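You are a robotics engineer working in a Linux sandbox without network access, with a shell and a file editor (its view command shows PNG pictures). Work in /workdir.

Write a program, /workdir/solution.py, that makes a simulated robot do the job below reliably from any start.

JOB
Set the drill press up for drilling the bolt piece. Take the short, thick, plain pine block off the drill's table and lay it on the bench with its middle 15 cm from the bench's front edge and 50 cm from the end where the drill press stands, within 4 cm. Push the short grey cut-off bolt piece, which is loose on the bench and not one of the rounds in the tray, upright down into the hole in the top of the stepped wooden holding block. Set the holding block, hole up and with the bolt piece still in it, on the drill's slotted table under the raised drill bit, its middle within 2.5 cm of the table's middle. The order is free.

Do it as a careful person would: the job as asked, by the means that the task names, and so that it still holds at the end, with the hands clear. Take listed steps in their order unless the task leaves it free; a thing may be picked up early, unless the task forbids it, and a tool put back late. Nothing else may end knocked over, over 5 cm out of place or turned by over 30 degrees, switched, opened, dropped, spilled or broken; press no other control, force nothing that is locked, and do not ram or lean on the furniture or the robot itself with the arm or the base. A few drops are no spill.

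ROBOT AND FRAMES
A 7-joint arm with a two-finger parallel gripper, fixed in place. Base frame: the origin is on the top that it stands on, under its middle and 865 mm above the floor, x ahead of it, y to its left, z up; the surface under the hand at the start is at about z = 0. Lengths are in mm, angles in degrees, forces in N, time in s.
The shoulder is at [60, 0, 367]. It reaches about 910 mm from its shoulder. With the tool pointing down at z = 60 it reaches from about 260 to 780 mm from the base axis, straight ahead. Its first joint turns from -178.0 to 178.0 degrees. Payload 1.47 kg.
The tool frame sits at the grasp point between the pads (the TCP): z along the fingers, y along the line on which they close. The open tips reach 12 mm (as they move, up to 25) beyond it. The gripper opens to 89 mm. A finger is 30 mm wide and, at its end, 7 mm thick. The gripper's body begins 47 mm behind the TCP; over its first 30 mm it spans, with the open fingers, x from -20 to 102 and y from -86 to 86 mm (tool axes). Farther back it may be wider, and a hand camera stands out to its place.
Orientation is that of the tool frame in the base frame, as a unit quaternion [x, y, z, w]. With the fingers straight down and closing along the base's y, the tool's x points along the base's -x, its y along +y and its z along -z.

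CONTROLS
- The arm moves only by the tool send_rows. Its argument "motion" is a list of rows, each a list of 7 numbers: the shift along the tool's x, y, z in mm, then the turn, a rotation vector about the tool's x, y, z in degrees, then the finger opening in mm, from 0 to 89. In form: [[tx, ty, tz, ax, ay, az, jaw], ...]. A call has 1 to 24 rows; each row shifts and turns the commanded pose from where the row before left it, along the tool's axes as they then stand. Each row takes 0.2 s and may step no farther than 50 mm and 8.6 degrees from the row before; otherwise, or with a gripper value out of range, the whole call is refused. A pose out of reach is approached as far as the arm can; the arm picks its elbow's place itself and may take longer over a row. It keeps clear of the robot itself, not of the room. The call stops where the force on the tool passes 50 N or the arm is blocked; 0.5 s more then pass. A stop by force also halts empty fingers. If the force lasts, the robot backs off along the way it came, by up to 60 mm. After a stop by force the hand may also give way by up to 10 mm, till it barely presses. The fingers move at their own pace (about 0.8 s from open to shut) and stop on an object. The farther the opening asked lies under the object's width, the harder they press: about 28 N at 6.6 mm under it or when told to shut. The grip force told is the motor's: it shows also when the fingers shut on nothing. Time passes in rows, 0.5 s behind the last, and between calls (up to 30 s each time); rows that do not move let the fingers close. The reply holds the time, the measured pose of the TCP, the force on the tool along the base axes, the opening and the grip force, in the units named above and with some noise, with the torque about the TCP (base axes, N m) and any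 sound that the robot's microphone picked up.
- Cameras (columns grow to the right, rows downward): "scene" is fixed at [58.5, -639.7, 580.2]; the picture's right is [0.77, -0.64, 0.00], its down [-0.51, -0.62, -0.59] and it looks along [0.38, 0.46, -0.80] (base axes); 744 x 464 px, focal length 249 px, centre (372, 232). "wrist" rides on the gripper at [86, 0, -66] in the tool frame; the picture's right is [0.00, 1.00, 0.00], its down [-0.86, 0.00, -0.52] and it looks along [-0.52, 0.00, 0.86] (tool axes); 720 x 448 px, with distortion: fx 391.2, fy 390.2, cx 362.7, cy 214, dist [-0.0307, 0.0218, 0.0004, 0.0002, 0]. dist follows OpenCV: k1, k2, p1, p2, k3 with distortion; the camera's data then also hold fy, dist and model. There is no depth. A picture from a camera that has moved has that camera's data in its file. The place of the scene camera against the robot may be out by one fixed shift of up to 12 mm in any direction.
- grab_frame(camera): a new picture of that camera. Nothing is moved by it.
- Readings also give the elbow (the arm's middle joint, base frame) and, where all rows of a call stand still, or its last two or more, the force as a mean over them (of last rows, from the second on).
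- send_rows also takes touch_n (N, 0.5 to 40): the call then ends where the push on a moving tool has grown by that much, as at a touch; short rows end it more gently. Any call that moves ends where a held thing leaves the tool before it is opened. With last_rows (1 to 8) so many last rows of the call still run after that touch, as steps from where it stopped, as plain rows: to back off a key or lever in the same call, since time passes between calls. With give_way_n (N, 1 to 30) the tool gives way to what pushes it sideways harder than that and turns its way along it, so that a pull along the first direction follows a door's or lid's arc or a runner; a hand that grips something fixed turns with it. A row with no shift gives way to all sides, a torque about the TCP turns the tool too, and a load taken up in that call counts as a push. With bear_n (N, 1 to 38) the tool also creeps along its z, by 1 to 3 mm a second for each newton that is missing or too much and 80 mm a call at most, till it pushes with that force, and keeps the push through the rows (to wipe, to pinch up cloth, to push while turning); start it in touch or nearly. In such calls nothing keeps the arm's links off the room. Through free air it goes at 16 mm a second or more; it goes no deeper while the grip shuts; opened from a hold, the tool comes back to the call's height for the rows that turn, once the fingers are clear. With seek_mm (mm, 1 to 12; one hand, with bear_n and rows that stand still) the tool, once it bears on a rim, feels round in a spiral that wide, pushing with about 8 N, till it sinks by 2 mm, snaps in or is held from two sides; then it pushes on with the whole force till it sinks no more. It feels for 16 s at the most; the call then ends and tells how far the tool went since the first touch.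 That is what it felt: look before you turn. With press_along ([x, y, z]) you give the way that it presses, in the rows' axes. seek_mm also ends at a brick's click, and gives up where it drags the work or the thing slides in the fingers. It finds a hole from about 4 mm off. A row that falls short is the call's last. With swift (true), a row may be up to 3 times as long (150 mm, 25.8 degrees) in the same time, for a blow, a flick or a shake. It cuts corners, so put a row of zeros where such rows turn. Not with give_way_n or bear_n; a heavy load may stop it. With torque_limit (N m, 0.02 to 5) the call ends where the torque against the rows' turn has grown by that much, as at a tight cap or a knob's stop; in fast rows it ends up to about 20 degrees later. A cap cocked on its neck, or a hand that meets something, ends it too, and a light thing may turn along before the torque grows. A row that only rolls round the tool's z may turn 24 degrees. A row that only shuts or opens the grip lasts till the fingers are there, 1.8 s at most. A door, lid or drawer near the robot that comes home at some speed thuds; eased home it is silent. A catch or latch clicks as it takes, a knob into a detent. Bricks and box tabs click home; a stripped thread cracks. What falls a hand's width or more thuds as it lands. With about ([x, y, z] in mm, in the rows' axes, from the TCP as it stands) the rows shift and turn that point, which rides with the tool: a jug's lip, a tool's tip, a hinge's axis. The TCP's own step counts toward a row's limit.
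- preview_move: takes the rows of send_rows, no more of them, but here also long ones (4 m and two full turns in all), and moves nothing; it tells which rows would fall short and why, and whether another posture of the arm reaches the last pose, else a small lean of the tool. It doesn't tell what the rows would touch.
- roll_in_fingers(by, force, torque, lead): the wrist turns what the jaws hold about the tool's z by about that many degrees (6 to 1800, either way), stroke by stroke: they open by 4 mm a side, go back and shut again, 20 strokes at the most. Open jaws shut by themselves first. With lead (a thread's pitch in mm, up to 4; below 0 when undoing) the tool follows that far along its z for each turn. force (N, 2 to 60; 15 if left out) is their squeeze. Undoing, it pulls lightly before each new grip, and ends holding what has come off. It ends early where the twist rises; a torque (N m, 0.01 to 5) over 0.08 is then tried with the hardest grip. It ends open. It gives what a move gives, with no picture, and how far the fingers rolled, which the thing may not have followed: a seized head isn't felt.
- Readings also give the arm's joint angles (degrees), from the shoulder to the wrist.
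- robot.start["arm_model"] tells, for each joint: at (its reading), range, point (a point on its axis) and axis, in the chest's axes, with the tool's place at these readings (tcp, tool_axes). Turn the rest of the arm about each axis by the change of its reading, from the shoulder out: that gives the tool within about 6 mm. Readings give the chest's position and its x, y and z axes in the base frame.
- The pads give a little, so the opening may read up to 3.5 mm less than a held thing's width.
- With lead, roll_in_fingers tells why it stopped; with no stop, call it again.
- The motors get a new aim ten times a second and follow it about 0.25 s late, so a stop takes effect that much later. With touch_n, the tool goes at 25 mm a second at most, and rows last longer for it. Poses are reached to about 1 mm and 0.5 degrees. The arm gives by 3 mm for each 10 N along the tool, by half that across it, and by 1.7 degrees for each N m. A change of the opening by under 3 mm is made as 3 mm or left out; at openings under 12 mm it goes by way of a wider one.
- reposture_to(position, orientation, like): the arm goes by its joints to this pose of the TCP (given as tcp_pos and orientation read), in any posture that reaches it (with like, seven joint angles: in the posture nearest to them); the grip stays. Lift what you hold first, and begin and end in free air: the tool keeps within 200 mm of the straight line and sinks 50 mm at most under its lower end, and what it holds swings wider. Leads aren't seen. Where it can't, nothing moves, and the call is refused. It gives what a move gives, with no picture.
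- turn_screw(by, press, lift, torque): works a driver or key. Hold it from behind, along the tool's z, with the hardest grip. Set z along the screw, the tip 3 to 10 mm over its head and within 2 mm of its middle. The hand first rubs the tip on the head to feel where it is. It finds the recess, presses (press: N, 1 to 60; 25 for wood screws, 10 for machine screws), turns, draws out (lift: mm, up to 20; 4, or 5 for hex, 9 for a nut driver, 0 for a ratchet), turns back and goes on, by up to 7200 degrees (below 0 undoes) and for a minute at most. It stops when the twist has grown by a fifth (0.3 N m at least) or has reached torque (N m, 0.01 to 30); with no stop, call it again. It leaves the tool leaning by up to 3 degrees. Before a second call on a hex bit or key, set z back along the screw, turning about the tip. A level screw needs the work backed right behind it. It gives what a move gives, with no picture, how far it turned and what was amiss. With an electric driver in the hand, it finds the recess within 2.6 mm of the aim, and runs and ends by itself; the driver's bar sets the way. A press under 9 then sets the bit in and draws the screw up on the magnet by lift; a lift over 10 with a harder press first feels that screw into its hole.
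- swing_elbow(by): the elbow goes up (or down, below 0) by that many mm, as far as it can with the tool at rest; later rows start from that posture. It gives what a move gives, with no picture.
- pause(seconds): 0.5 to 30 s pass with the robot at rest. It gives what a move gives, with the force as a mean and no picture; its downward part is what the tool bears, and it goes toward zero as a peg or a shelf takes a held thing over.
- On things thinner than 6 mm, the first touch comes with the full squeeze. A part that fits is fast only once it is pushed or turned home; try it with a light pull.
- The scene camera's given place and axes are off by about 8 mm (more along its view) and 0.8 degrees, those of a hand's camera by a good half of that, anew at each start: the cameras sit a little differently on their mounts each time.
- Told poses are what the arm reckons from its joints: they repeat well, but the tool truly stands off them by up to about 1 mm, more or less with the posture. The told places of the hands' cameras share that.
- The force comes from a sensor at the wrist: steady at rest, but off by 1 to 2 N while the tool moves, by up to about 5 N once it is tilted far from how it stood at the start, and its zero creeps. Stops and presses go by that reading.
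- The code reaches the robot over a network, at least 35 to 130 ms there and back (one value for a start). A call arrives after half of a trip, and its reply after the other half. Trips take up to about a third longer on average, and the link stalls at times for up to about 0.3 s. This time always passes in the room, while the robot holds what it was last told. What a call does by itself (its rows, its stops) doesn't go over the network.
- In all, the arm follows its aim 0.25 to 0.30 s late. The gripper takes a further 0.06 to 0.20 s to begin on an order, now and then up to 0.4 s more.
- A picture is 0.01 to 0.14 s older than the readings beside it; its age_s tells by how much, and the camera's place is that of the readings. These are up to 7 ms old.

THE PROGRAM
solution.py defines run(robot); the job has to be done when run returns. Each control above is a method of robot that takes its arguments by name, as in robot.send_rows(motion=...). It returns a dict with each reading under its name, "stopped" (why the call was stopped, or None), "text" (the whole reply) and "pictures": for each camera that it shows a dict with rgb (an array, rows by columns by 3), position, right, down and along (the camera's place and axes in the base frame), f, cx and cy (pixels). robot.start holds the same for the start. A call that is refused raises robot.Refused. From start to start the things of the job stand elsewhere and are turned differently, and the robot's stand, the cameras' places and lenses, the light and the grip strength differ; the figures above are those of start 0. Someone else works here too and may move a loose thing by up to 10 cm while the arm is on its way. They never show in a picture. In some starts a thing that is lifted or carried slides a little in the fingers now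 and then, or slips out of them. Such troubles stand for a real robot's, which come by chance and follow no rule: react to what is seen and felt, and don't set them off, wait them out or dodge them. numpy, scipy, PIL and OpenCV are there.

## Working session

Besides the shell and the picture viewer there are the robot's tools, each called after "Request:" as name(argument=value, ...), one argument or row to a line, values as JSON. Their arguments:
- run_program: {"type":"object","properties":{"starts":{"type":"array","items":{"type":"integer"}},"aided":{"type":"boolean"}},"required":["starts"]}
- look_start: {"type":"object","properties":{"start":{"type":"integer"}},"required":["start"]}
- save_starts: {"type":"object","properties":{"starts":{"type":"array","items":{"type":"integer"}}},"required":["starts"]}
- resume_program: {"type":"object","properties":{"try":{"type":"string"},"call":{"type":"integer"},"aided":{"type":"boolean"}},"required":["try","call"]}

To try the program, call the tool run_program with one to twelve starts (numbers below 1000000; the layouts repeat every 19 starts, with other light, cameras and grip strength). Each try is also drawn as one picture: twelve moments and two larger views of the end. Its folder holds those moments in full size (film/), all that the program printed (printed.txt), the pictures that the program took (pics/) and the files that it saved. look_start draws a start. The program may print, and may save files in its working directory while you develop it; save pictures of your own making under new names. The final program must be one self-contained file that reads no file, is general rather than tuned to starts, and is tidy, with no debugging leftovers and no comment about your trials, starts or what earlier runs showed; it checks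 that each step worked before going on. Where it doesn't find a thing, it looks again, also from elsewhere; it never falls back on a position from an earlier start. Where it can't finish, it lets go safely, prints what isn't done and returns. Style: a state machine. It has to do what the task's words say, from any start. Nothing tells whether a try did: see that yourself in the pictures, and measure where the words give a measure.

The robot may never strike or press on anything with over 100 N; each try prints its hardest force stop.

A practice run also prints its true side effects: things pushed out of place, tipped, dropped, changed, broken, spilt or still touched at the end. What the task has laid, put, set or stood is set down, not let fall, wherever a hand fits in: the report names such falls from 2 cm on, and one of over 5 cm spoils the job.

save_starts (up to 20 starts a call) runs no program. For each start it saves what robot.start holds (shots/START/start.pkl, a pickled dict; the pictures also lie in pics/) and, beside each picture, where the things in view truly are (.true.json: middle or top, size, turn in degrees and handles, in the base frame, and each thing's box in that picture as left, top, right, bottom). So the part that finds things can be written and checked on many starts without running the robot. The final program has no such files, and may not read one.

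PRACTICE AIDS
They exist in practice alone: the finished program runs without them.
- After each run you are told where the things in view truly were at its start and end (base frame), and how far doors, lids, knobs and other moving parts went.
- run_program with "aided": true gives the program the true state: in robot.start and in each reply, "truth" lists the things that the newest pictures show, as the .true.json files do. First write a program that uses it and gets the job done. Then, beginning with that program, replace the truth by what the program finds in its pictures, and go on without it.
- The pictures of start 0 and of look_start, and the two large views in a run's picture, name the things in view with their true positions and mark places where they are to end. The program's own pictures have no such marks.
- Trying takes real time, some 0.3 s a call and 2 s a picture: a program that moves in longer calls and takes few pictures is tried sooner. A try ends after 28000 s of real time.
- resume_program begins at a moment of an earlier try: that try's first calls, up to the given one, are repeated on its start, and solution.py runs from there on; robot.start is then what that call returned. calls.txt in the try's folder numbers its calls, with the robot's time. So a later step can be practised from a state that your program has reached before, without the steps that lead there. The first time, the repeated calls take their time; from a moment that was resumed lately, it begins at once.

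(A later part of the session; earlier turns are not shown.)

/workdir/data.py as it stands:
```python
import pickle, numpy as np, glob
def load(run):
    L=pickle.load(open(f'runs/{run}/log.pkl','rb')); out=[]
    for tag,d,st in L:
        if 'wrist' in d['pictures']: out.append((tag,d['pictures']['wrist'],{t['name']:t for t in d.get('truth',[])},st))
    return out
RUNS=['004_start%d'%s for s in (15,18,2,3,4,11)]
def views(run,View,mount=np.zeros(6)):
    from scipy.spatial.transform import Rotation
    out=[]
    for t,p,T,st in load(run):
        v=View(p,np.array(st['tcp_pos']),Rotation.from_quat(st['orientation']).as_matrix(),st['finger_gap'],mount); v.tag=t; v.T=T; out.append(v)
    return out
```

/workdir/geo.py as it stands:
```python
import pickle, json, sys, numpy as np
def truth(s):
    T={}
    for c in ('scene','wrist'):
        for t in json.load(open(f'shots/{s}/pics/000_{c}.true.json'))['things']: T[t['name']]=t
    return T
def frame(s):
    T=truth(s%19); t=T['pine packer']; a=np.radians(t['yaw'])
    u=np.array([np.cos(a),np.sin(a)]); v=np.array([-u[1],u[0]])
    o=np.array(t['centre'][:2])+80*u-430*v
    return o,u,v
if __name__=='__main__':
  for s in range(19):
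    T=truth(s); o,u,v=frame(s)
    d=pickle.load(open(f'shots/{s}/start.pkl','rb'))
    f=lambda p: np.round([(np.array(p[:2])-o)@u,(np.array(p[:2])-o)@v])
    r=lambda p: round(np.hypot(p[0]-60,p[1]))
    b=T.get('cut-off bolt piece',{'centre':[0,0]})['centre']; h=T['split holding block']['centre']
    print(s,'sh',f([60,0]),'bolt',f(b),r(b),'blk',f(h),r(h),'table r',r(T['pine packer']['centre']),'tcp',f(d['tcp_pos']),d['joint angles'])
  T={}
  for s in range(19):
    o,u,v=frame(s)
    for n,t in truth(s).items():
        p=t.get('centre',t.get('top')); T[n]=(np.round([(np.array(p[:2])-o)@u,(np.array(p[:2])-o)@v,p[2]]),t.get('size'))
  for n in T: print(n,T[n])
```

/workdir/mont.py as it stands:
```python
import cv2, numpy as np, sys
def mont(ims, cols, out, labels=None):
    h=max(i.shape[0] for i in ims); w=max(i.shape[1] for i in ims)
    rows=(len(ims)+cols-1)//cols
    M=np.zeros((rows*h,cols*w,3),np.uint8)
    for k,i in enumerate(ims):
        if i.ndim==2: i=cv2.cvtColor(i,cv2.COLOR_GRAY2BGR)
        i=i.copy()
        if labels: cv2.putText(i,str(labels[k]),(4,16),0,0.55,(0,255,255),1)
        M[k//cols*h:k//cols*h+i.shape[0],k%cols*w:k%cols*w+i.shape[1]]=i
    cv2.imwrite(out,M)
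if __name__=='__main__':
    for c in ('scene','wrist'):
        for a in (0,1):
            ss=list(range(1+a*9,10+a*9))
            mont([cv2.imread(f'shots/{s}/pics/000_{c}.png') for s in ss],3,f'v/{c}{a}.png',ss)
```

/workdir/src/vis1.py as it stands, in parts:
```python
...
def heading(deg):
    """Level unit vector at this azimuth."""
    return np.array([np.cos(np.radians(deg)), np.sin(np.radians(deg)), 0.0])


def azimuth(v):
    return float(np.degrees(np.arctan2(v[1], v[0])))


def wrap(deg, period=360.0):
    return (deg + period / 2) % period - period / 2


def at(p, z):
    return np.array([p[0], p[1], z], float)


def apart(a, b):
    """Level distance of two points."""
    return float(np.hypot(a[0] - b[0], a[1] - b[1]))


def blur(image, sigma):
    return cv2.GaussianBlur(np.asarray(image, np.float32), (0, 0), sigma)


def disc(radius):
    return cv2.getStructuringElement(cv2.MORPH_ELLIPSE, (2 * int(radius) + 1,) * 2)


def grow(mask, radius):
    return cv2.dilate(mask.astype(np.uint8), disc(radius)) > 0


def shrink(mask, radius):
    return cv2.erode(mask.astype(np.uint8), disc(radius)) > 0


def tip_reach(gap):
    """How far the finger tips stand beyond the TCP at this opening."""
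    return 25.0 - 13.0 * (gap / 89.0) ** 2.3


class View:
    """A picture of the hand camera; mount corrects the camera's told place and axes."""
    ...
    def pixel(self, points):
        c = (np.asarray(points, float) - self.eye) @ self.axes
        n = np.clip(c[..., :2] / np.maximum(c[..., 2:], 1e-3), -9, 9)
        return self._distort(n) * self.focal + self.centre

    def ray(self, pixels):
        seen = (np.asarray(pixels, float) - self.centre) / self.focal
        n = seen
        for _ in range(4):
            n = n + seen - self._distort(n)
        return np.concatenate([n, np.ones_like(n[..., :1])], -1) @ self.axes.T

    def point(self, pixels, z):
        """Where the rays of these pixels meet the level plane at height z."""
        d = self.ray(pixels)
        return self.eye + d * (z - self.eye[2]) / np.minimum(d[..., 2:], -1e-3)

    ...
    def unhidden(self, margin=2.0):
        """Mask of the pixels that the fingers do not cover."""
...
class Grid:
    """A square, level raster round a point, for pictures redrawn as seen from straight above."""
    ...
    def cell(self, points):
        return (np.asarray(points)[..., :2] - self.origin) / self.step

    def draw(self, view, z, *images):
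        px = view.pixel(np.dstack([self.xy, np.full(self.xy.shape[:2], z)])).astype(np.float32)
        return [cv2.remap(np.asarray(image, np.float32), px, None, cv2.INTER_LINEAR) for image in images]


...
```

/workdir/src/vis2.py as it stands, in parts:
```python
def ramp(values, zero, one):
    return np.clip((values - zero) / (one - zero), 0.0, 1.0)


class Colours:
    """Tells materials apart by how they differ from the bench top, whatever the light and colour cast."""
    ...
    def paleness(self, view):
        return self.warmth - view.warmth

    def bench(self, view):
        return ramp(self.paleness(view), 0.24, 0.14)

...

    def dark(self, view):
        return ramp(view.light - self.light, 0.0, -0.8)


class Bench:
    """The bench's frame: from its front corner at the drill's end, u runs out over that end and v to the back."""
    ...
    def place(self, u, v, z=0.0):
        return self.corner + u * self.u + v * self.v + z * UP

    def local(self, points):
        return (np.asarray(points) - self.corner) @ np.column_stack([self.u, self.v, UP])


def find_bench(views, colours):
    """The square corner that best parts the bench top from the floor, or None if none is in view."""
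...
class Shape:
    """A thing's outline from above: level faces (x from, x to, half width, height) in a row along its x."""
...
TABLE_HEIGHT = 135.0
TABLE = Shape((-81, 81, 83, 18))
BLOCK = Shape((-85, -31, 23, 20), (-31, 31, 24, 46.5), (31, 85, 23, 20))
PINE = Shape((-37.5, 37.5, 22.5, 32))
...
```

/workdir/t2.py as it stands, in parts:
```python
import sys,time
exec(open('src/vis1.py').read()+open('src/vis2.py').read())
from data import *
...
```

View /workdir/v/a.png

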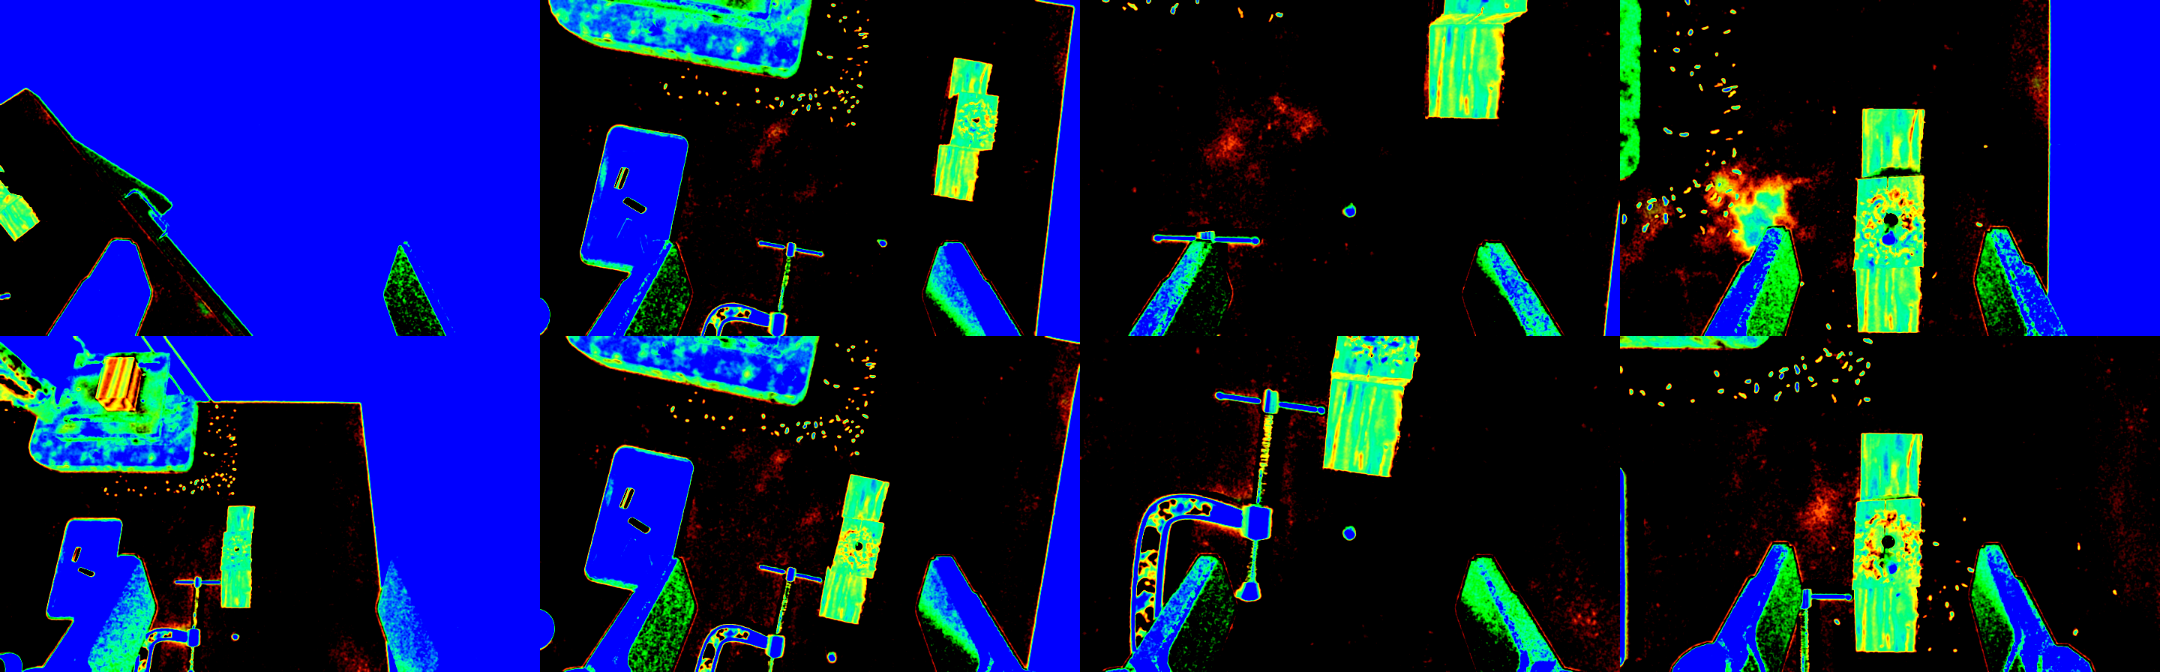

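```bash
cd /workdir && python - <<'EOF'
s=open('src/vis2.py').read()
s=s.replace('''
    def dark(self, view):
        return ramp(view.light - self.light, 0.0, -0.8)
''','')
s=s.replace("TABLE = Shape((-81, 81, 83, 18))\n","TABLE_HALF = (81, 83)\nTABLE_SLOT_EDGES = (-57, -44, 53, 65)\nBLOCK_HEIGHT = 46.5\nBOLT_RADIUS, BOLT_LENGTH, BOLT_SHANK = 5.0, 26.6, 16.0\n")
s=s.replace("BLOCK = Shape((-85, -31, 23, 20), (-31, 31, 24, 46.5), (31, 85, 23, 20))","BLOCK = Shape((-86.5, -31, 24, 19), (-31, 31, 23.5, BLOCK_HEIGHT), (31, 86.5, 24, 19))")
s+='''

def find_table(views, bench):
    """The middle of the drill's table, by its outline and slots; also how well these fitted."""
    step = 1.5
    us, vs = np.arange(-330, 130, step), np.arange(50, 850, step)
    plane = bench.place(us[None, :, None], vs[:, None, None], TABLE_HEIGHT)
    edges, count = np.zeros((2,) + plane.shape[:2], np.float32), np.zeros(plane.shape[:2], np.float32)
    for view in views:
        px = view.pixel(plane).astype(np.float32)
        light, seen = (cv2.remap(np.float32(i), px, None, cv2.INTER_LINEAR) for i in (view.light, view.unhidden(5)))
        seen = shrink(seen > 0.99, 12)
        slopes = cv2.blur(np.gradient(light, axis=1), (1, 21)), cv2.blur(np.gradient(light, axis=0), (21, 1))
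        edges += np.minimum(np.abs(slopes) / 0.08, 1.0) * seen
        count += seen
    half_u, half_v = (int(round(h / step)) for h in TABLE_HALF)
    lines = np.zeros((2, 2 * half_v + 1, 2 * half_u + 1), np.float32)
    lines[0, :, [0, -1]] = lines[1, [0, -1]] = 1
    lines[0, 12:-12, [half_u + int(round(u / step)) for u in TABLE_SLOT_EDGES]] = 1
    edges /= np.maximum(count, 1)
    score = sum(cv2.filter2D(blur(e, 0.8) - blur(e, 6), -1, k / k.sum()) for e, k in zip(edges, lines))
    row, col = np.unravel_index(score.argmax(), score.shape)
    return plane[row, col], float(score.max()), score


def bolt_candidates(views, colours, bench, allowed):
    """Places of small grey things that stand alone on the bench, the likeliest first."""
    grid = Grid(bench.place(-380, 330), 520, 2.0)
    total, count = np.zeros((2, grid.size, grid.size), np.float32)
    distance = np.hypot(*np.mgrid[-14:15, -14:15]) * grid.step
    core, ring = (np.float32(k) / k.sum() for k in (distance <= 4.5, (distance >= 18) & (distance <= 27)))
    for view in views:
        grey, seen = grid.draw(view, 0.75 * BOLT_LENGTH, ramp(colours.paleness(view), 0.4, 0.6), view.unhidden(4))
        weight = shrink(seen > 0.99, 5)
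        total += weight * (cv2.filter2D(grey * seen, -1, core) - 6 * cv2.filter2D(grey * seen, -1, ring))
        count += weight
    score = total / (count + 0.3) * allowed(np.dstack([grid.xy, 0 * count]))
    peaks = np.argwhere((score > 0.1) & (score == cv2.dilate(np.float32(score), disc(12))))
    return sorted(((float(score[r, c]), at(grid.xy[r, c], 0)) for r, c in peaks), key=lambda p: -p[0])
'''
open('src/vis2.py','w').write(s)
EOF
cat > t3.py <<'EOF'
import sys,time
exec(open('src/vis1.py').read()+open('src/vis2.py').read())
from data import *
from geo import frame,truth
from mont import mont
np.set_printoptions(precision=1,suppress=True,linewidth=200)
M=pickle.load(open('mounts.pkl','rb'))
ims=[]
for run in RUNS:
    V=views(run,View,M[run]); C=Colours(V[:2]); b=find_bench(V[:5],C); t0=[w for w in V if w.tag=='t0']
    for vs in (V[:2],t0,V[:5]+t0):
        p,s,S=find_table(vs,b); r,c=np.unravel_index(S.argmax(),S.shape); S[max(r-8,0):r+8,max(c-8,0):c+8]=0
        print(run,b.local(p),'%.2f %.2f'%(s,S.max()),end=' | ')
    print()
    def allowed(P):
        l=b.local(P); return (l[...,0]<-10)&(l[...,1]>10)
    tb=[w.T['cut-off bolt piece']['centre'] for w in V if 'cut-off bolt piece' in w.T][0]
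    print('   bolt',b.local(tb),[(round(s,2),b.local(p)[:2].round().tolist()) for s,p in bolt_candidates(V[:5],C,b,allowed)][:5])
    for w in V:
        if w.tag in('i0','i1','i4','b2'):
            c=at(w.T['holding block bore']['top'],46.5) if w.tag[0]=='i' else np.array(w.T['cut-off bolt piece']['centre'])
            x,y=w.pixel(c).astype(int)-50; sl=np.s_[y:y+100,x:x+100]
            for im in (np.clip(w.picture['rgb'][sl][...,::-1]*1.6,0,255),255*ramp(C.paleness(w)[sl],-.3,.8)): ims.append(cv2.resize(im.astype(np.uint8),None,fx=2,fy=2))
mont(ims,8,'v/a.png')
EOF
python t3.py
```

```text
004_start15 [-201.  212.  135.] 0.39 0.38 | 004_start15 [-78.  447.5 135. ] 0.53 0.40 | 004_start15 [-79.5 447.5 135. ] 0.56 0.35 | 
   bolt [-345.  212.   14.] [(0.75, [-512.0, 314.0]), (0.41, [-344.0, 210.0]), (0.36, [-588.0, 328.0]), (0.32, [-374.0, 314.0]), (0.31, [-580.0, 466.0])]
004_start18 [-84. 446. 135.] 0.48 0.34 | 004_start18 [-82.5 446.  135. ] 0.46 0.42 | 004_start18 [-82.5 446.  135. ] 0.48 0.32 | 
   bolt [-253.4  241.8   14. ] [(0.8, [-514.0, 311.0]), (0.5, [-459.0, 310.0]), (0.47, [-694.0, 281.0]), (0.45, [-377.0, 313.0]), (0.4, [-589.0, 309.0])]
004_start2 [-81. 446. 135.] 0.51 0.31 | 004_start2 [-81.  447.5 135. ] 0.52 0.42 | 004_start2 [-81.  447.5 135. ] 0.56 0.38 | 
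   bolt [-469.   216.5   14. ] [(0.78, [-513.0, 313.0]), (0.46, [-588.0, 312.0]), (0.44, [-664.0, 759.0]), (0.42, [-376.0, 314.0]), (0.41, [-534.0, 778.0])]
004_start3 [-82.5 447.5 135. ] 0.56 0.38 | 004_start3 [-82.5 449.  135. ] 0.55 0.41 | 004_start3 [-82.5 449.  135. ] 0.56 0.36 | 
   bolt [-459.6  246.4   14. ] [(0.75, [-514.0, 314.0]), (0.72, [-311.0, 994.0]), (0.5, [-641.0, 476.0]), (0.49, [-459.0, 245.0]), (0.46, [-376.0, 314.0])]
004_start4 [-81.  444.5 135. ] 0.56 0.36 | 004_start4 [-81. 446. 135.] 0.50 0.43 | 004_start4 [-81.  444.5 135. ] 0.55 0.38 | 
   bolt [-233.6  541.9   14. ] [(0.73, [-315.0, 998.0]), (0.72, [-511.0, 311.0]), (0.5, [-234.0, 543.0]), (0.45, [-376.0, 312.0]), (0.42, [-715.0, 194.0])]
004_start11 [-82.5 444.5 135. ] 0.56 0.41 | 004_start11 [-82.5 446.  135. ] 0.50 0.39 | 004_start11 [-82.5 446.  135. ] 0.55 0.30 | 
   bolt [-217.6  469.7   14. ] [(0.78, [-514.0, 311.0]), (0.5, [-463.0, 308.0]), (0.47, [-376.0, 312.0]), (0.41, [-217.0, 469.0]), (0.39, [-588.0, 308.0])]
```

View /workdir/v/a.png

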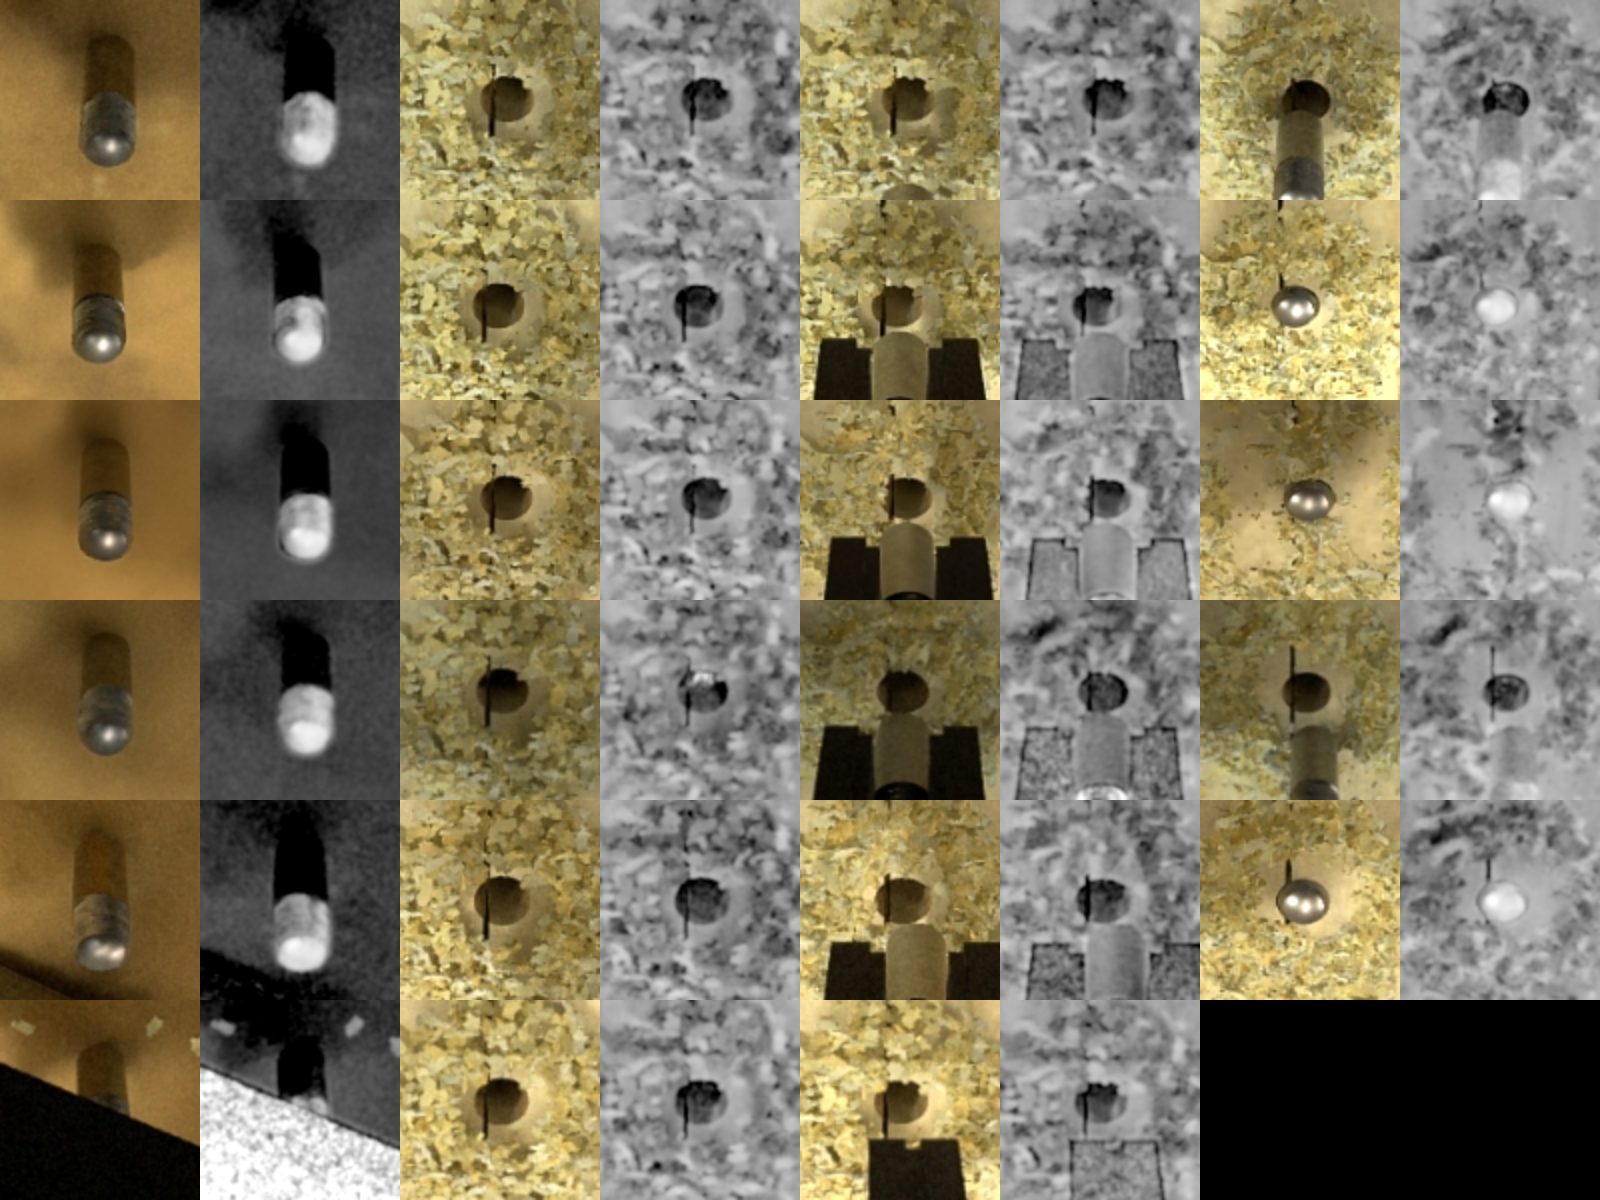

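```bash
cd /workdir && python - <<'EOF'
s=open('src/vis2.py').read()
s=s[:s.index('def bolt_candidates')].replace("float(score.max()), score\n","float(score.max())\n")
s+='''class Spot:
    """A small grey patch in a picture, with its size in mm and whether bare wood lies all round it."""

    def __init__(self, view, pixels, z, alone):
        self.view, self.pixels, self.alone = view, pixels, alone
        rays = view.ray(pixels)
        rays /= np.linalg.norm(rays, axis=1)[:, None]
        spread = np.linalg.eigvalsh(np.cov(rays.T))[1:].clip(0)
        self.width, self.length = 4 * np.sqrt(spread) * np.linalg.norm(self.place(z) - view.eye)

    def place(self, z):
        return self.view.point(self.pixels.mean(0), z)


def grey_spots(view, colours, z=15.0, level=0.4):
    """All patches that have about the size and colour of the bolt piece, standing or lying."""
    pale, seen = colours.paleness(view), view.unhidden()
    seen[[0, -1]] = seen[:, [0, -1]] = False
    _, things, sizes, _ = cv2.connectedComponentsWithStats(np.uint8(grow((pale > 0.17) | ~seen, 1)))
    count, labels, stats, _ = cv2.connectedComponentsWithStats(np.uint8(grow(shrink((pale > level) & seen, 1), 1)))
    spots = []
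    for label in range(1, count):
        left, top, width, height, area = stats[label]
        if not 12 < area < 8000:
            continue
        rows, cols = (np.argwhere(labels[top:top + height, left:left + width] == label) + (top, left)).T
        alone = sizes[things[rows[0], cols[0]], 4] < 2.2 * area + 70
        spot = Spot(view, np.column_stack([cols, rows]), z, alone)
        if 6 < spot.width < 14 and 8 < spot.length < 38 and np.percentile(pale[rows, cols], 80) > 0.56:
            spots.append(spot)
    return spots


def fit_disc(view, evidence, near, reach):
    """The middle of the bolt-sized disc of evidence at the height of near, and how clear its rim is."""
    grid = Grid(near, reach + 7, 0.2)
    image, seen = grid.draw(view, near[2], evidence, view.unhidden(1))
    radius = np.hypot(*np.mgrid[-33:34, -33:34]) * grid.step - BOLT_RADIUS + 0.1
    inner, outer = (np.float32(k) / k.sum() for k in ((radius > -1.5) & (radius <= 0), (radius > 0) & (radius < 1.5)))
    score = cv2.filter2D(image * seen, -1, inner) - cv2.filter2D(image * seen + 0.5 * (1 - seen), -1, outer)
    score[np.linalg.norm(grid.xy - near[:2], axis=2) > reach] = -1
    return at(grid.xy[np.unravel_index(score.argmax(), score.shape)], near[2]), float(score.max())


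def find_hole(view, near, reach):
    light = np.uint8(np.clip(view.light * 45, 0, 255))
    return fit_disc(view, ramp(view.light - cv2.medianBlur(light, 61) / 45, 0.0, -0.6), near, reach)


def find_bolt_top(view, colours, near, reach):
    return fit_disc(view, ramp(colours.paleness(view), 0.42, 0.62), near, reach)
'''
open('src/vis2.py','w').write(s)
EOF
cat > t3.py <<'EOF'
import sys,time
exec(open('src/vis1.py').read()+open('src/vis2.py').read())
from data import *
np.set_printoptions(precision=1,suppress=True,linewidth=200)
M=pickle.load(open('mounts.pkl','rb'))
for run in RUNS:
    V=views(run,View,M[run]); C=Colours(V[:2]); b=find_bench(V[:5],C)
    tb=[w.T['cut-off bolt piece']['centre'] for w in V if 'cut-off bolt piece' in w.T][0]
    print(run)
    for w in V[:8]:
        S=grey_spots(w,C); print(' ',w.tag,[('%s %.0fx%.0f %d'%((s.place(20.5)-tb)[:2],s.width,s.length,s.alone)) for s in S if apart(s.place(20.5),tb)<15],'other',[b.local(s.place(20))[:2].round().tolist() for s in S if apart(s.place(20.5),tb)>=15 and s.alone],len(S),end=';')
    print()
    for w in V:
        if w.tag in('i0','i1','i4','h0') or w is V[3]:
            c=at(w.T['holding block bore']['top'],46.5); p,s=find_hole(w,c,18); q,t=find_bolt_top(w,C,c+[0,0,1.5],18)
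            print('  ',w.tag,(p-c)@np.c_[b.u,b.v],'%.2f'%s,'top %.2f'%t,end=';')
    print()
print(pickle.load(open('shots/0/start.pkl','rb'))['arm_model']['range'])
EOF
python t3.py
```

```text
004_start15
  w ['[ 0.2 -0.9] 8x9 1'] other [] 2;  w ['[ 0.3 -0.5] 7x12 0'] other [] 1;  c ['[ 0.  -0.7] 7x9 1'] other [] 3;  c ['[-0.5 -2.5] 7x9 1'] other [] 3;  c [] other [] 1;  b0 [] other [] 0;  b1 ['[-1.2 -1.9] 7x12 1'] other [] 2;  b2 ['[-1.6 -2.4] 7x13 1'] other [] 1;
   c [ 0.6 -1.6] 0.47 top 0.15;   i0 [ 0.4 -0.8] 0.66 top 0.15;   i1 [ 0.2 -0.8] 0.61 top 0.16;   i4 [ 0.2 -1.2] 0.51 top 0.20;   h0 [ 0.8 -1. ] 0.49 top 0.49;
004_start18
  w [] other [] 2;  w ['[-0.2  0.8] 6x9 1'] other [] 3;  c [] other [] 2;  c ['[-0.5  0.1] 7x8 1'] other [] 2;  c [] other [] 2;  b0 ['[-0.9  0.9] 8x8 1'] other [] 1;  b1 ['[-1.5  1.3] 8x12 1'] other [] 1;  b2 ['[-1.7  1.1] 7x13 1'] other [] 1;
   c [-1.6  0.1] 0.62 top 0.05;   i0 [-0.7  1. ] 0.73 top 0.16;   i1 [-1.   0.7] 0.46 top 0.09;   i4 [-1.1  1.1] 0.56 top 0.34;   h0 [-0.7  1.8] 0.53 top 0.33;
004_start2
  w [] other [[-534.0, 780.0], [-577.0, 768.0], [-746.0, 839.0], [-664.0, 758.0], [-849.0, 833.0]] 7;  w ['[-0.2 -0.7] 7x9 1'] other [] 3;  c ['[ 0.  -0.3] 8x9 1'] other [] 3;  c [] other [] 1;  c [] other [] 2;  b0 ['[-0.8 -1.2] 8x8 1'] other [] 2;  b1 ['[-1.6 -0.5] 8x11 1'] other [] 3;  b2 ['[-1.8 -0.6] 8x12 1'] other [] 2;
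   c [ 1.4 -1.4] 0.36 top 0.16;   i0 [ 0.6 -0.6] 0.67 top 0.20;   i1 [ 0.8 -0.6] 0.57 top 0.16;   i4 [ 0.6 -1.1] 0.52 top 0.28;   h0 [ 0.7 -1.3] 0.53 top 0.29;
004_start3
  w [] other [[-596.0, 770.0]] 5;  w ['[ 0.9 -0.6] 8x10 1'] other [] 3;  c ['[ 0.8 -1.6] 8x11 1'] other [] 4;  c ['[-0.7 -0.9] 8x9 1'] other [] 1;  c [] other [] 1;  b0 ['[ 0.7 -1.6] 8x9 1'] other [] 3;  b1 ['[-0.4 -1.8] 7x13 1'] other [] 2;  b2 ['[-0.5 -1.7] 7x13 1'] other [] 1;
   c [2.1 0.4] 0.57 top 0.11;   i0 [2.3 0. ] 0.70 top 0.15;   i1 [2.3 0. ] 0.75 top 0.07;   i4 [ 2.3 -0.8] 0.77 top 0.27;   h0 [ 2.3 -0.3] 0.70 top 0.32;
004_start4
  w ['[-1.1  1.3] 7x11 1'] other [[-573.0, 779.0], [-611.0, 766.0]] 4;  w ['[-0.2  0.4] 7x10 1'] other [] 2;  c [] other [] 3;  c ['[0.  0.9] 7x11 1'] other [] 2;  c ['[-0.9  0.6] 7x11 1'] other [] 2;  b0 [] other [] 0;  b1 ['[-4.5  0.7] 7x9 0'] other [] 1;  b2 ['[-4.2  0.1] 7x12 1'] other [] 1;
   c [0.1 0.7] 0.49 top 0.20;   i0 [0.1 0.1] 0.71 top 0.20;   i1 [ 0.3 -0.3] 0.67 top 0.10;   i4 [0. 0.] 0.56 top 0.36;   h0 [0.6 0. ] 0.52 top 0.29;
004_start11
  w [] other [] 0;  w [] other [] 2;  c [] other [] 1;  c ['[ 0.6 -0.3] 7x9 1'] other [] 1;  c [] other [] 2;  b0 [] other [] 0;  b1 [] other [] 1;  b2 [] other [] 0;
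   c [ 0.3 -1.1] 0.35 top 0.15;   i0 [-0.   0.3] 0.67 top 0.16;   i1 [-0.   0.3] 0.53 top 0.11;   h0 [0.4 0.4] 0.61 top 0.19;
[[-175.0, 175.0], [-116.0, 118.0], [-175.0, 175.0], [-3.0, 181.0], [-175.0, 175.0], [-95.0, 178.0], [-175.0, 175.0]]
```

```bash
cd /workdir && python - <<'EOF'
s=open('src/vis2.py').read()
s=s.replace("6 < spot.width < 14 and 8 < spot.length < 38","5 < spot.width < 12.5 and 6 < spot.length < 38")
s=s[:s.index('def fit_disc')]+'''def best_match(view, evidence, near, reach, *rings):
    """Where, at the height of near, the evidence best fits rings given as (inner radius, outer radius, weight)."""
    grid = Grid(near, reach + 7, 0.2)
    image, seen = grid.draw(view, near[2], evidence, view.unhidden(1))
    radius = np.hypot(*np.mgrid[-33:34, -33:34]) * grid.step
    masks = [((radius >= inner) & (radius < outer), weight) for inner, outer, weight in rings]
    score = cv2.filter2D(image * seen + 0.2 * (1 - seen), -1, sum(m * weight / m.sum() for m, weight in masks))
    score[np.linalg.norm(grid.xy - near[:2], axis=2) > reach] = -1
    return at(grid.xy[np.unravel_index(score.argmax(), score.shape)], near[2]), float(score.max())


def find_hole(view, near, reach):
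    """The mouth of the hole in the holding block's top, or None."""
    around = cv2.medianBlur(np.uint8(np.clip(view.light * 45, 0, 255)), 61) / 45
    place, score = best_match(view, ramp(view.light - around, 0.0, -0.6), near, reach, (3.4, 4.9, 1), (4.9, 6.4, -1))
    return place if score > 0.33 else None


def find_bolt_top(view, colours, near, reach):
    """The bolt piece's grey top as it shows against the holding block, or None."""
    place, score = best_match(view, ramp(colours.paleness(view), 0.45, 0.62), near, reach, (0, 3, 1))
    return place if score > 0.6 else None
'''
open('src/vis2.py','w').write(s)
EOF
cat > src/arm.py <<'EOF'


class Setback(Exception):
    """A step did not go as planned; the job looks again and retries."""


class Pose:
    """A tool pose with the fingers closing level: the camera side faces az, the fingers lean out that way."""

    def __init__(self, place, az, lean, point=(0, 0, 0)):
        """The pose that has this point of the tool frame at this place."""
        self.az, self.lean, self.out = float(az), float(lean), heading(az)
        sin, cos = np.sin(np.radians(lean)), np.cos(np.radians(lean))
        self.axes = np.column_stack([cos * self.out + sin * UP, heading(az - 90), sin * self.out - cos * UP])
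        self.tcp = np.asarray(place, float) - self.axes @ np.asarray(point, float)

    def moved(self, shift):
        return Pose(self.tcp + shift, self.az, self.lean)

    def to_base(self, points):
        return self.tcp + np.asarray(points) @ self.axes.T

    def to_tool(self, points):
        return (np.asarray(points) - self.tcp) @ self.axes


class Kinematics:
    """The arm's joints for a pose, in the one family of postures with the elbow up and the forearm untwisted."""

    def __init__(self, start):
        model, chest, origin = start["arm_model"], np.array(start["chest axes"]), np.array(start["chest position"])
        self.rest = np.array(model["at"], float)
        self.points = np.array(model["point"]) @ chest + origin
        self.axes = np.array(model["axis"]) @ chest
        self.axes /= np.linalg.norm(self.axes, axis=1)[:, None]
        self.tcp, self.tool = np.array(model["tcp"]) @ chest + origin, (np.array(model["tool_axes"]) @ chest).T
        self.low, self.high = np.array(model["range"], float).T + [[8], [-8]]
        self.low[3], self.high[3] = 42, 162

    def bearing(self, place):
        return azimuth(place - self.points[0])

    def forward(self, joints):
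        """The TCP, the tool's axes, and a point and the axis of each joint."""
        turns = Rotation.from_rotvec(self.axes * (joints - self.rest)[:, None], degrees=True).as_matrix()
        turn, shift, points, axes = np.eye(3), np.zeros(3), [], []
        for point, axis, step in zip(self.points, self.axes, turns):
            points.append(turn @ point + shift)
            axes.append(turn @ axis)
            turn, shift = turn @ step, shift + turn @ (point - step @ point)
        return turn @ self.tcp + shift, turn @ self.tool, np.array(points), np.array(axes)

    def solve(self, pose):
        """Joint angles for a pose, or None if it is out of comfortable reach."""
        untwist = np.diag([0, 0, 0.01, 0, 0.03, 0, 0])[[2, 4]]

        def misfit(joints):
            tcp, tool, _, _ = self.forward(joints)
            return np.r_[tcp - pose.tcp, 300 * Rotation.from_matrix(tool @ pose.axes.T).as_rotvec(), untwist @ joints]

        def slopes(joints):
            tcp, _, points, axes = self.forward(joints)
            return np.vstack([np.radians(np.cross(axes, tcp - points).T), np.radians(300 * axes.T), untwist])

        bearing = self.bearing(pose.to_base((0, 0, -250)))
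        seed = np.clip([bearing, 30 if pose.tcp[2] < 300 else -20, 0, 120, 0, 20, wrap(bearing - pose.az)], self.low + 1, self.high - 1)
        fit = least_squares(misfit, seed, slopes, bounds=(self.low, self.high), ftol=1e-4, max_nfev=60)
        return fit.x if np.linalg.norm(fit.fun[:6]) < 0.5 else None


def hand_points(gap):
    """Points on the gripper, its camera and the wrist, in the tool frame."""
    tip = tip_reach(gap)
    half = [(x, gap / 2 + y, tip - back) for x in (-15, -5, 5, 15)
            for back, thick in ((0, 7), (10, 7), (20, 13), (35, 13), (50, 25)) for y in (0, thick)]
    half += itertools.product((-20, 20), (0, 25, 50 + 0.4 * gap), (-47, -62, -77))
    half += itertools.product((-52, 38), (0, 18, 36), (-80, -100, -120))
    half += itertools.product((-30, 0, 30), (52,), (-85, -110, -135))
    half += [(x, y, z) for y in (0, 12, 24) for x, z in ((45, -75), (60, -70), (75, -64), (90, -62), (104, -62), (112, -75), (120, -88), (100, -102))]
    half += [(*(48 * heading(a)[:2]), -back) for a in range(0, 181, 45) for back in range(150, 300, 25)]
    return np.concatenate([np.array(half, float), np.array(half, float) * (1, -1, 1)])


class Box:
    """An upright box, given by the middle of its underside."""

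    def __init__(self, middle, yaw, size):
        self.half = np.asarray(size, float) / 2
        self.centre = middle + self.half[2] * UP
        self.axes = np.column_stack([heading(yaw), heading(yaw + 90), UP])

    @classmethod
    def round(cls, thing):
        return cls(thing.middle, thing.yaw, thing.shape.size)

    def distance(self, points):
        over = np.abs((points - self.centre) @ self.axes) - self.half
        return np.linalg.norm(over.clip(0), axis=-1) + over.max(-1).clip(None, 0)

    def points(self):
        marks = [np.linspace(-h, h, int(h / 7) + 2) for h in self.half[:2]] + [[-self.half[2]]]
        return self.centre + np.array(list(itertools.product(*marks))) @ self.axes.T


def boxes_of(thing):
    return [Box(thing.middle + (x0 + x1) / 2 * heading(thing.yaw), thing.yaw, (x1 - x0, 2 * half, height))
            for x0, x1, half, height in thing.shape.faces]


class Room:
    """What the hand has to keep clear of: the drill press, the clutter on the bench and the job's things."""

    # Parts of the drill press from its table's middle: (u, v, underside), (length, width, height).
    DRILL = (((0, 0, -22), (164, 168, 22)),       # table
             ((0, 58, -135), (172, 330, 36)),     # foot
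             ((0, 70, -60), (90, 160, 55)),       # table bracket
             ((0, 131, -135), (80, 80, 700)),     # column
             ((11, 2, 60), (10, 10, 110)),        # bit
             ((11, 2, 165), (42, 42, 100)),       # chuck
             ((0, 90, 245), (150, 330, 350)))     # head
    CLUTTER_HEIGHT = 24.0

    def __init__(self, bench, table, shoulder):
        self.fixed = [Box(table + bench.place(*place) - bench.corner, bench.yaw, size) for place, size in self.DRILL]
        self.fixed.append(Box(at(shoulder, 0), 0, (170, 170, 450)))
        self.grid = Grid(bench.place(-400, 330), 520, 2.0)
        self.spare = np.full((self.grid.size,) * 2, 1e3, np.float32)
        self.bench, self.things = bench, {}

    def map_clutter(self, views, colours):
        """Notes whatever lies on the bench besides chips and the job's things."""
        taken, count = np.zeros((2,) + self.spare.shape)
        for view in views:
            pale, seen = self.grid.draw(view, self.CLUTTER_HEIGHT / 2, colours.paleness(view) > 0.2, view.unhidden(4))
            taken, count = taken + pale * seen, count + seen
        places = np.dstack([self.grid.xy, 0 * count])
        local = self.bench.local(places)
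        clutter = (taken >= 0.4 * count) & (local[..., 0] < -12) & (local[..., 1] > 12)
        for thing in self.things.values():
            clutter &= Box.round(thing).distance(places) > 12
        _, labels, stats, _ = cv2.connectedComponentsWithStats(np.uint8(clutter))
        clutter &= stats[labels, 4] * self.grid.step ** 2 > 200
        self.spare = cv2.distanceTransform(np.uint8(~clutter), cv2.DIST_L2, 5) * self.grid.step

    def clearance(self, points, ignore=None):
        """The least distance of these points from anything but the bench top and the named thing."""
        boxes = self.fixed + [box for name, thing in self.things.items() if name != ignore for box in boxes_of(thing)]
        cells = np.clip(np.round(self.grid.cell(points)).astype(int), 0, self.grid.size - 1)
        beside, over = self.spare[cells[:, 1], cells[:, 0]], points[:, 2] - self.CLUTTER_HEIGHT
        clutter = np.where(beside > 0, np.hypot(beside, over.clip(0)), over).min()
        return min(clutter, *(box.distance(points).min() for box in boxes))


class Load:
    """A thing in the grip, with its underside and middle in the tool frame."""

    def __init__(self, name, thing, pose, width):
        self.name, self.width, self.lean = name, width, pose.lean
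        self.points, self.middle = pose.to_tool(Box.round(thing).points()), pose.to_tool(thing.middle)


class Arm:
    """Moves the robot, keeps its latest readings, and notices when the load is gone."""

    def __init__(self, robot):
        self.robot, self.kinematics = robot, Kinematics(robot.start)
        self.jaw, self.load, self.mount = 89.0, None, np.zeros(6)
        self._note(robot.start)
        camera = robot.start["pictures"]["wrist"]
        self.eye = (np.asarray(camera["position"]) - self.tcp) @ self.tool
        self.gaze = np.asarray(camera["along"]) @ self.tool

    def _note(self, reply):
        self.tcp, self.tool = np.array(reply["tcp_pos"], float), Rotation.from_quat(reply["orientation"]).as_matrix()
        self.gap, self.squeeze, self.joints = reply["finger_gap"], reply["grasp_force"], np.array(reply["joint angles"], float)
        self.pose = Pose(self.tcp, azimuth(self.tool[:, 1]) + 90, np.degrees(np.arctan2(self.tool[2, 0], -self.tool[2, 2])))
        return reply["stopped"]

    def _call(self, control, **arguments):
        """Runs one control and returns why it stopped, if it did."""
        stopped = self._note(control(**arguments))
        if self.load and (stopped or not self.holds(self.load.width)):
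            if not self.holds(self.load.width) or "left the tool" in stopped:
                self._note(self.robot.pause(seconds=1.0))
            if not self.holds(self.load.width):
                name, self.load = self.load.name, None
                raise Setback(f"the {name} slipped out of the fingers")
        return stopped

    def holds(self, width):
        return abs(self.gap - width) < 2.5 + 0.06 * width and self.squeeze > 4

    def rows(self, steps, **options):
        """Sends shifts and turns in the tool's axes."""
        motion = [[*map(float, step), float(self.jaw)] for step in steps]
        for first in range(0, len(motion), 24):
            stopped = self._call(self.robot.send_rows, motion=motion[first:first + 24], **options)
            if stopped:
                return stopped
        return None

    def feel(self, pose, step, force=None):
        """Goes straight to a pose, by this many mm a row; tells whether something stopped it."""
        for _ in range(3):
            shift, turn = pose.tcp - self.tcp, Rotation.from_matrix(self.tool.T @ pose.axes).as_rotvec(degrees=True)
            count = int(max(np.linalg.norm(shift) / step, np.linalg.norm(turn) / 7)) + 1
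            steps = [np.r_[Rotation.from_rotvec(-turn * i / count, degrees=True).apply(shift @ self.tool), turn] / count for i in range(count)]
            stopped = self.rows(steps, **({"touch_n": force} if force else {}))
            if not stopped or "left the tool" not in stopped:
                break
        return bool(stopped)

    def glide(self, pose, step=25.0, force=None):
        """Goes straight to a pose that is expected to be free."""
        if self.feel(pose, step, force):
            raise Setback("the hand met something on its way")
        if np.linalg.norm(self.tcp - pose.tcp) > 6:
            raise Setback("the hand fell short of its place")

    def swing(self, pose):
        """Goes to a pose by the joints, which also restores the arm's usual posture."""
        joints = self.kinematics.solve(pose)
        if joints is None:
            raise Setback("a place on the way is out of reach")
        try:
            stopped = self._call(self.robot.reposture_to, position=pose.tcp.tolist(), like=joints.tolist(),
                                 orientation=Rotation.from_matrix(pose.axes).as_quat().tolist())
        except self.robot.Refused:
            return self.glide(pose)
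        if stopped and "left the tool" not in stopped:
            raise Setback("the arm met something on its way")
        if stopped:
            self.glide(pose)

    def between(self, a, b, share):
        """The pose part of the way from a to b, turning the way that the wrist can."""
        twists = [wrap(p.az - self.kinematics.bearing(p.tcp)) for p in (a, b)]
        tcp = a.tcp + share * (b.tcp - a.tcp)
        return Pose(tcp, self.kinematics.bearing(tcp) + np.interp(share, (0, 1), twists), np.interp(share, (0, 1), (a.lean, b.lean)))

    def travel(self, pose, splits=3):
        """Swings to a pose in as many parts as keep the tool near the straight line, and level."""
        joints, half = self.kinematics.solve(pose), self.between(self.pose, pose, 0.5)
        if joints is not None and splits:
            tcp, tool, _, _ = self.kinematics.forward((self.joints + joints) / 2)
            strays = tcp[2] < half.tcp[2] - 6 or np.linalg.norm(tcp - half.tcp) > 14 or np.linalg.norm(tool[2] - half.axes[2]) > 0.1
            if strays and self.kinematics.solve(half) is not None:
                self.travel(half, splits - 1)
                return self.travel(pose, splits - 1)
        self.swing(pose)

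    def open(self, jaw):
        self.load, self.jaw = None, float(np.clip(jaw, 0, 89))
        if abs(self.gap - self.jaw) > 1.5:
            self.rows([np.zeros(6)])

    def grasp(self, name, thing, width):
        self.open(0)
        self.rows([np.zeros(6)])
        if not self.holds(width):
            raise Setback(f"the fingers did not get hold of the {name}")
        self.load = Load(name, thing, self.pose, width)

    def look(self):
        self._call(self.robot.pause, seconds=0.5)
        picture = self.robot.grab_frame(camera="wrist")["pictures"]["wrist"]
        return View(picture, self.tcp, self.tool, self.gap, self.mount)

    def aimed_at(self, target, az, lean, distance):
        """The pose from which the camera has the target in the middle of its picture."""
        return Pose(target, az, lean, self.eye + distance * self.gaze)
EOF
cat > t4.py <<'EOF'
import sys,time,pickle
exec(''.join(open(f'src/{n}.py').read() for n in('vis1','vis2','arm')))
from geo import frame,truth
np.set_printoptions(precision=0,suppress=True,linewidth=200)
class R: pass
for s in (18,8,0,2,15):
    r=R(); r.start=pickle.load(open(f'shots/{s}/start.pkl','rb')); A=Arm(r); K=A.kinematics; o,u,v=frame(s); b=Bench(at(o,0),azimuth(u))
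    room=Room(b,b.place(-80,450,135),K.points[0]); print('start',s,A.pose.az,A.pose.lean,A.eye,A.gaze*100)
    def sh(n,p):
        t=time.time(); q=K.solve(p); print('  ',n,b.local(p.tcp),q,'clr %.0f'%room.clearance(p.to_base(hand_points(60))),'%.0fms'%(1e3*(time.time()-t)))
    if s in(18,15):
      for uu,vv,z,tw,l,d in ((-120,450,100,0,60,430),(-330,470,0,0,35,340),(-330,330,0,75,5,360),(-340,150,0,0,31,380),(-330,250,0,-75,5,360),(-480,200,0,0,10,360)):
        t=b.place(uu,vv,z); sh('survey',A.aimed_at(t,K.bearing(t)+tw,l,d))
      sh('block',Pose(b.place(-102,450,175),b.yaw,57))
    for a in (0,60,90,120,150):
        sh('pine %d'%a,Pose(b.place(-500,150,30)-27*heading(b.yaw+a),b.yaw+a,52))
EOF
python t4.py
```

```text
start 18 179.99977081619443 0.11459197919615405 [ 86.  -0. -67.] [-52.  -0.  86.]
   survey [-302.  389.  369.] [ 12. -23. -25. 162.  40. -28. -37.] clr 93 12ms
   survey [-377.  443.  235.] [ -9. -11.   5. 162.  51.  -8. -40.] clr 123 7ms
   survey [-326.  409.  249.] [-24.  -0.  -0. 131.   6.  47. -71.] clr 110 4ms
   survey [-377.  158.  279.] [-109.  -54.   57.  162.   74.   42.  -50.] clr 85 8ms
   survey [-308.  173.  249.] [-55.  -2.   3. 133.  -6.  47.  71.] clr 186 4ms
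   survey [-423.  191.  255.] [-54. -32.   0. 162.  -0.  41.  -0.] clr 117 14ms
   block [-102.  450.  175.] [ 18.  55. -47. 118.   3. -28.  44.] clr 8 6ms
   pine 0 [-527.  150.   30.] None clr -50 7ms
   pine 60 [-514.  127.   30.] [-165.   52.   44.  151.    1.   29. -136.] clr 90 21ms
   pine 90 [-500.  123.   30.] [-137.   47.   36.  135.    3.   50. -147.] clr 123 19ms
   pine 120 [-486.  127.   30.] [-105.   45.   21.  123.    3.   64. -161.] clr 141 6ms
   pine 150 [-477.  136.   30.] [ -89.   47.   19.  116.  -10.   72. -167.] clr 150 6ms
start 8 180.0 0.0 [ 86.  -0. -67.] [-52.   0.  86.]
   pine 0 [-527.  150.   30.] None clr -77 11ms
   pine 60 [-514.  127.   30.] [-164.   53.   44.  159.   -0.   20. -135.] clr 55 20ms
   pine 90 [-500.  123.   30.] [-138.   47.   39.  143.    2.   42. -144.] clr 92 17ms
   pine 120 [-486.  127.   30.] [-107.   44.   26.  129.    3.   58. -156.] clr 107 13ms
   pine 150 [-477.  136.   30.] [ -81.   44.   16.  121.   -2.   68. -167.] clr 125 6ms
start 0 180.0 0.0 [ 86.   1. -67.] [-52.  -0.  86.]
   pine 0 [-527.  150.   30.] [-126.   77.   23.  162.  -29.  -74.  -65.] clr 8 9ms
   pine 60 [-514.  127.   30.] [-135.   47.   40.  140.   38.   30. -151.] clr 162 22ms
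   pine 90 [-500.  123.   30.] [-126.   54.   38.  122.    5.   52. -139.] clr 203 22ms
   pine 120 [-486.  127.   30.] [ -99.   55.   25.  104.    3.   72. -153.] clr 218 12ms
   pine 150 [-477.  136.   30.] [ -78.   57.   15.   92.   -4.   84. -167.] clr 237 5ms
start 2 180.0 0.0 [ 87.  -1. -66.] [-52.  -0.  86.]
   pine 0 [-527.  150.   30.] [-88.  72.  20. 155. -14. -87. -37.] clr 8 8ms
   pine 60 [-514.  127.   30.] [-140.   62.   50.  142.   11.   15. -126.] clr 179 22ms
   pine 90 [-500.  123.   30.] [-118.   56.   40.  120.    9.   47. -135.] clr 215 22ms
   pine 120 [-486.  127.   30.] [ -95.   59.   29.   99.    3.   71. -146.] clr 245 20ms
   pine 150 [-477.  136.   30.] [ -70.   62.   13.   82.    2.   88. -164.] clr 262 9ms
start 15 180.0 0.0 [ 86.  -1. -66.] [-52.  -0.  86.]
   survey [-304.  392.  369.] [ 17.  13.   1. 128.  -0. -20.  -0.] clr 115 5ms
   survey [-380.  446.  235.] [ 24.  16.   0. 129.   0.  -1.  -0.] clr 171 6ms
   survey [-326.  409.  249.] [ 13.  34.   7.  84.   1.  61. -70.] clr 109 8ms
   survey [-379.  152.  279.] [ -5.   3.   0. 136.   0.  10.  -0.] clr 262 5ms
   survey [-304.  176.  249.] [ 5. 31. -7. 88. -1. 59. 70.] clr 182 8ms
   survey [-423.  199.  255.] [ -0.   4.   0. 128.   0.  38.  -0.] clr 225 4ms
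   block [-102.  450.  175.] [ 35.  76. -35.  56.  -1.   1.  42.] clr 8 7ms
   pine 0 [-527.  150.   30.] [-16.  64.   1. 151. -11. -85.  -9.] clr 62 21ms
   pine 60 [-514.  127.   30.] [ -92.   65.   51.  136.    6.   16. -119.] clr 222 22ms
   pine 90 [-500.  123.   30.] [ -69.   59.   40.  113.    9.   50. -133.] clr 262 21ms
   pine 120 [-486.  127.   30.] [ -47.   63.   29.   89.    3.   76. -145.] clr 301 21ms
   pine 150 [-477.  136.   30.] [ -23.   68.   13.   69.    2.   94. -163.] clr 277 8ms
```

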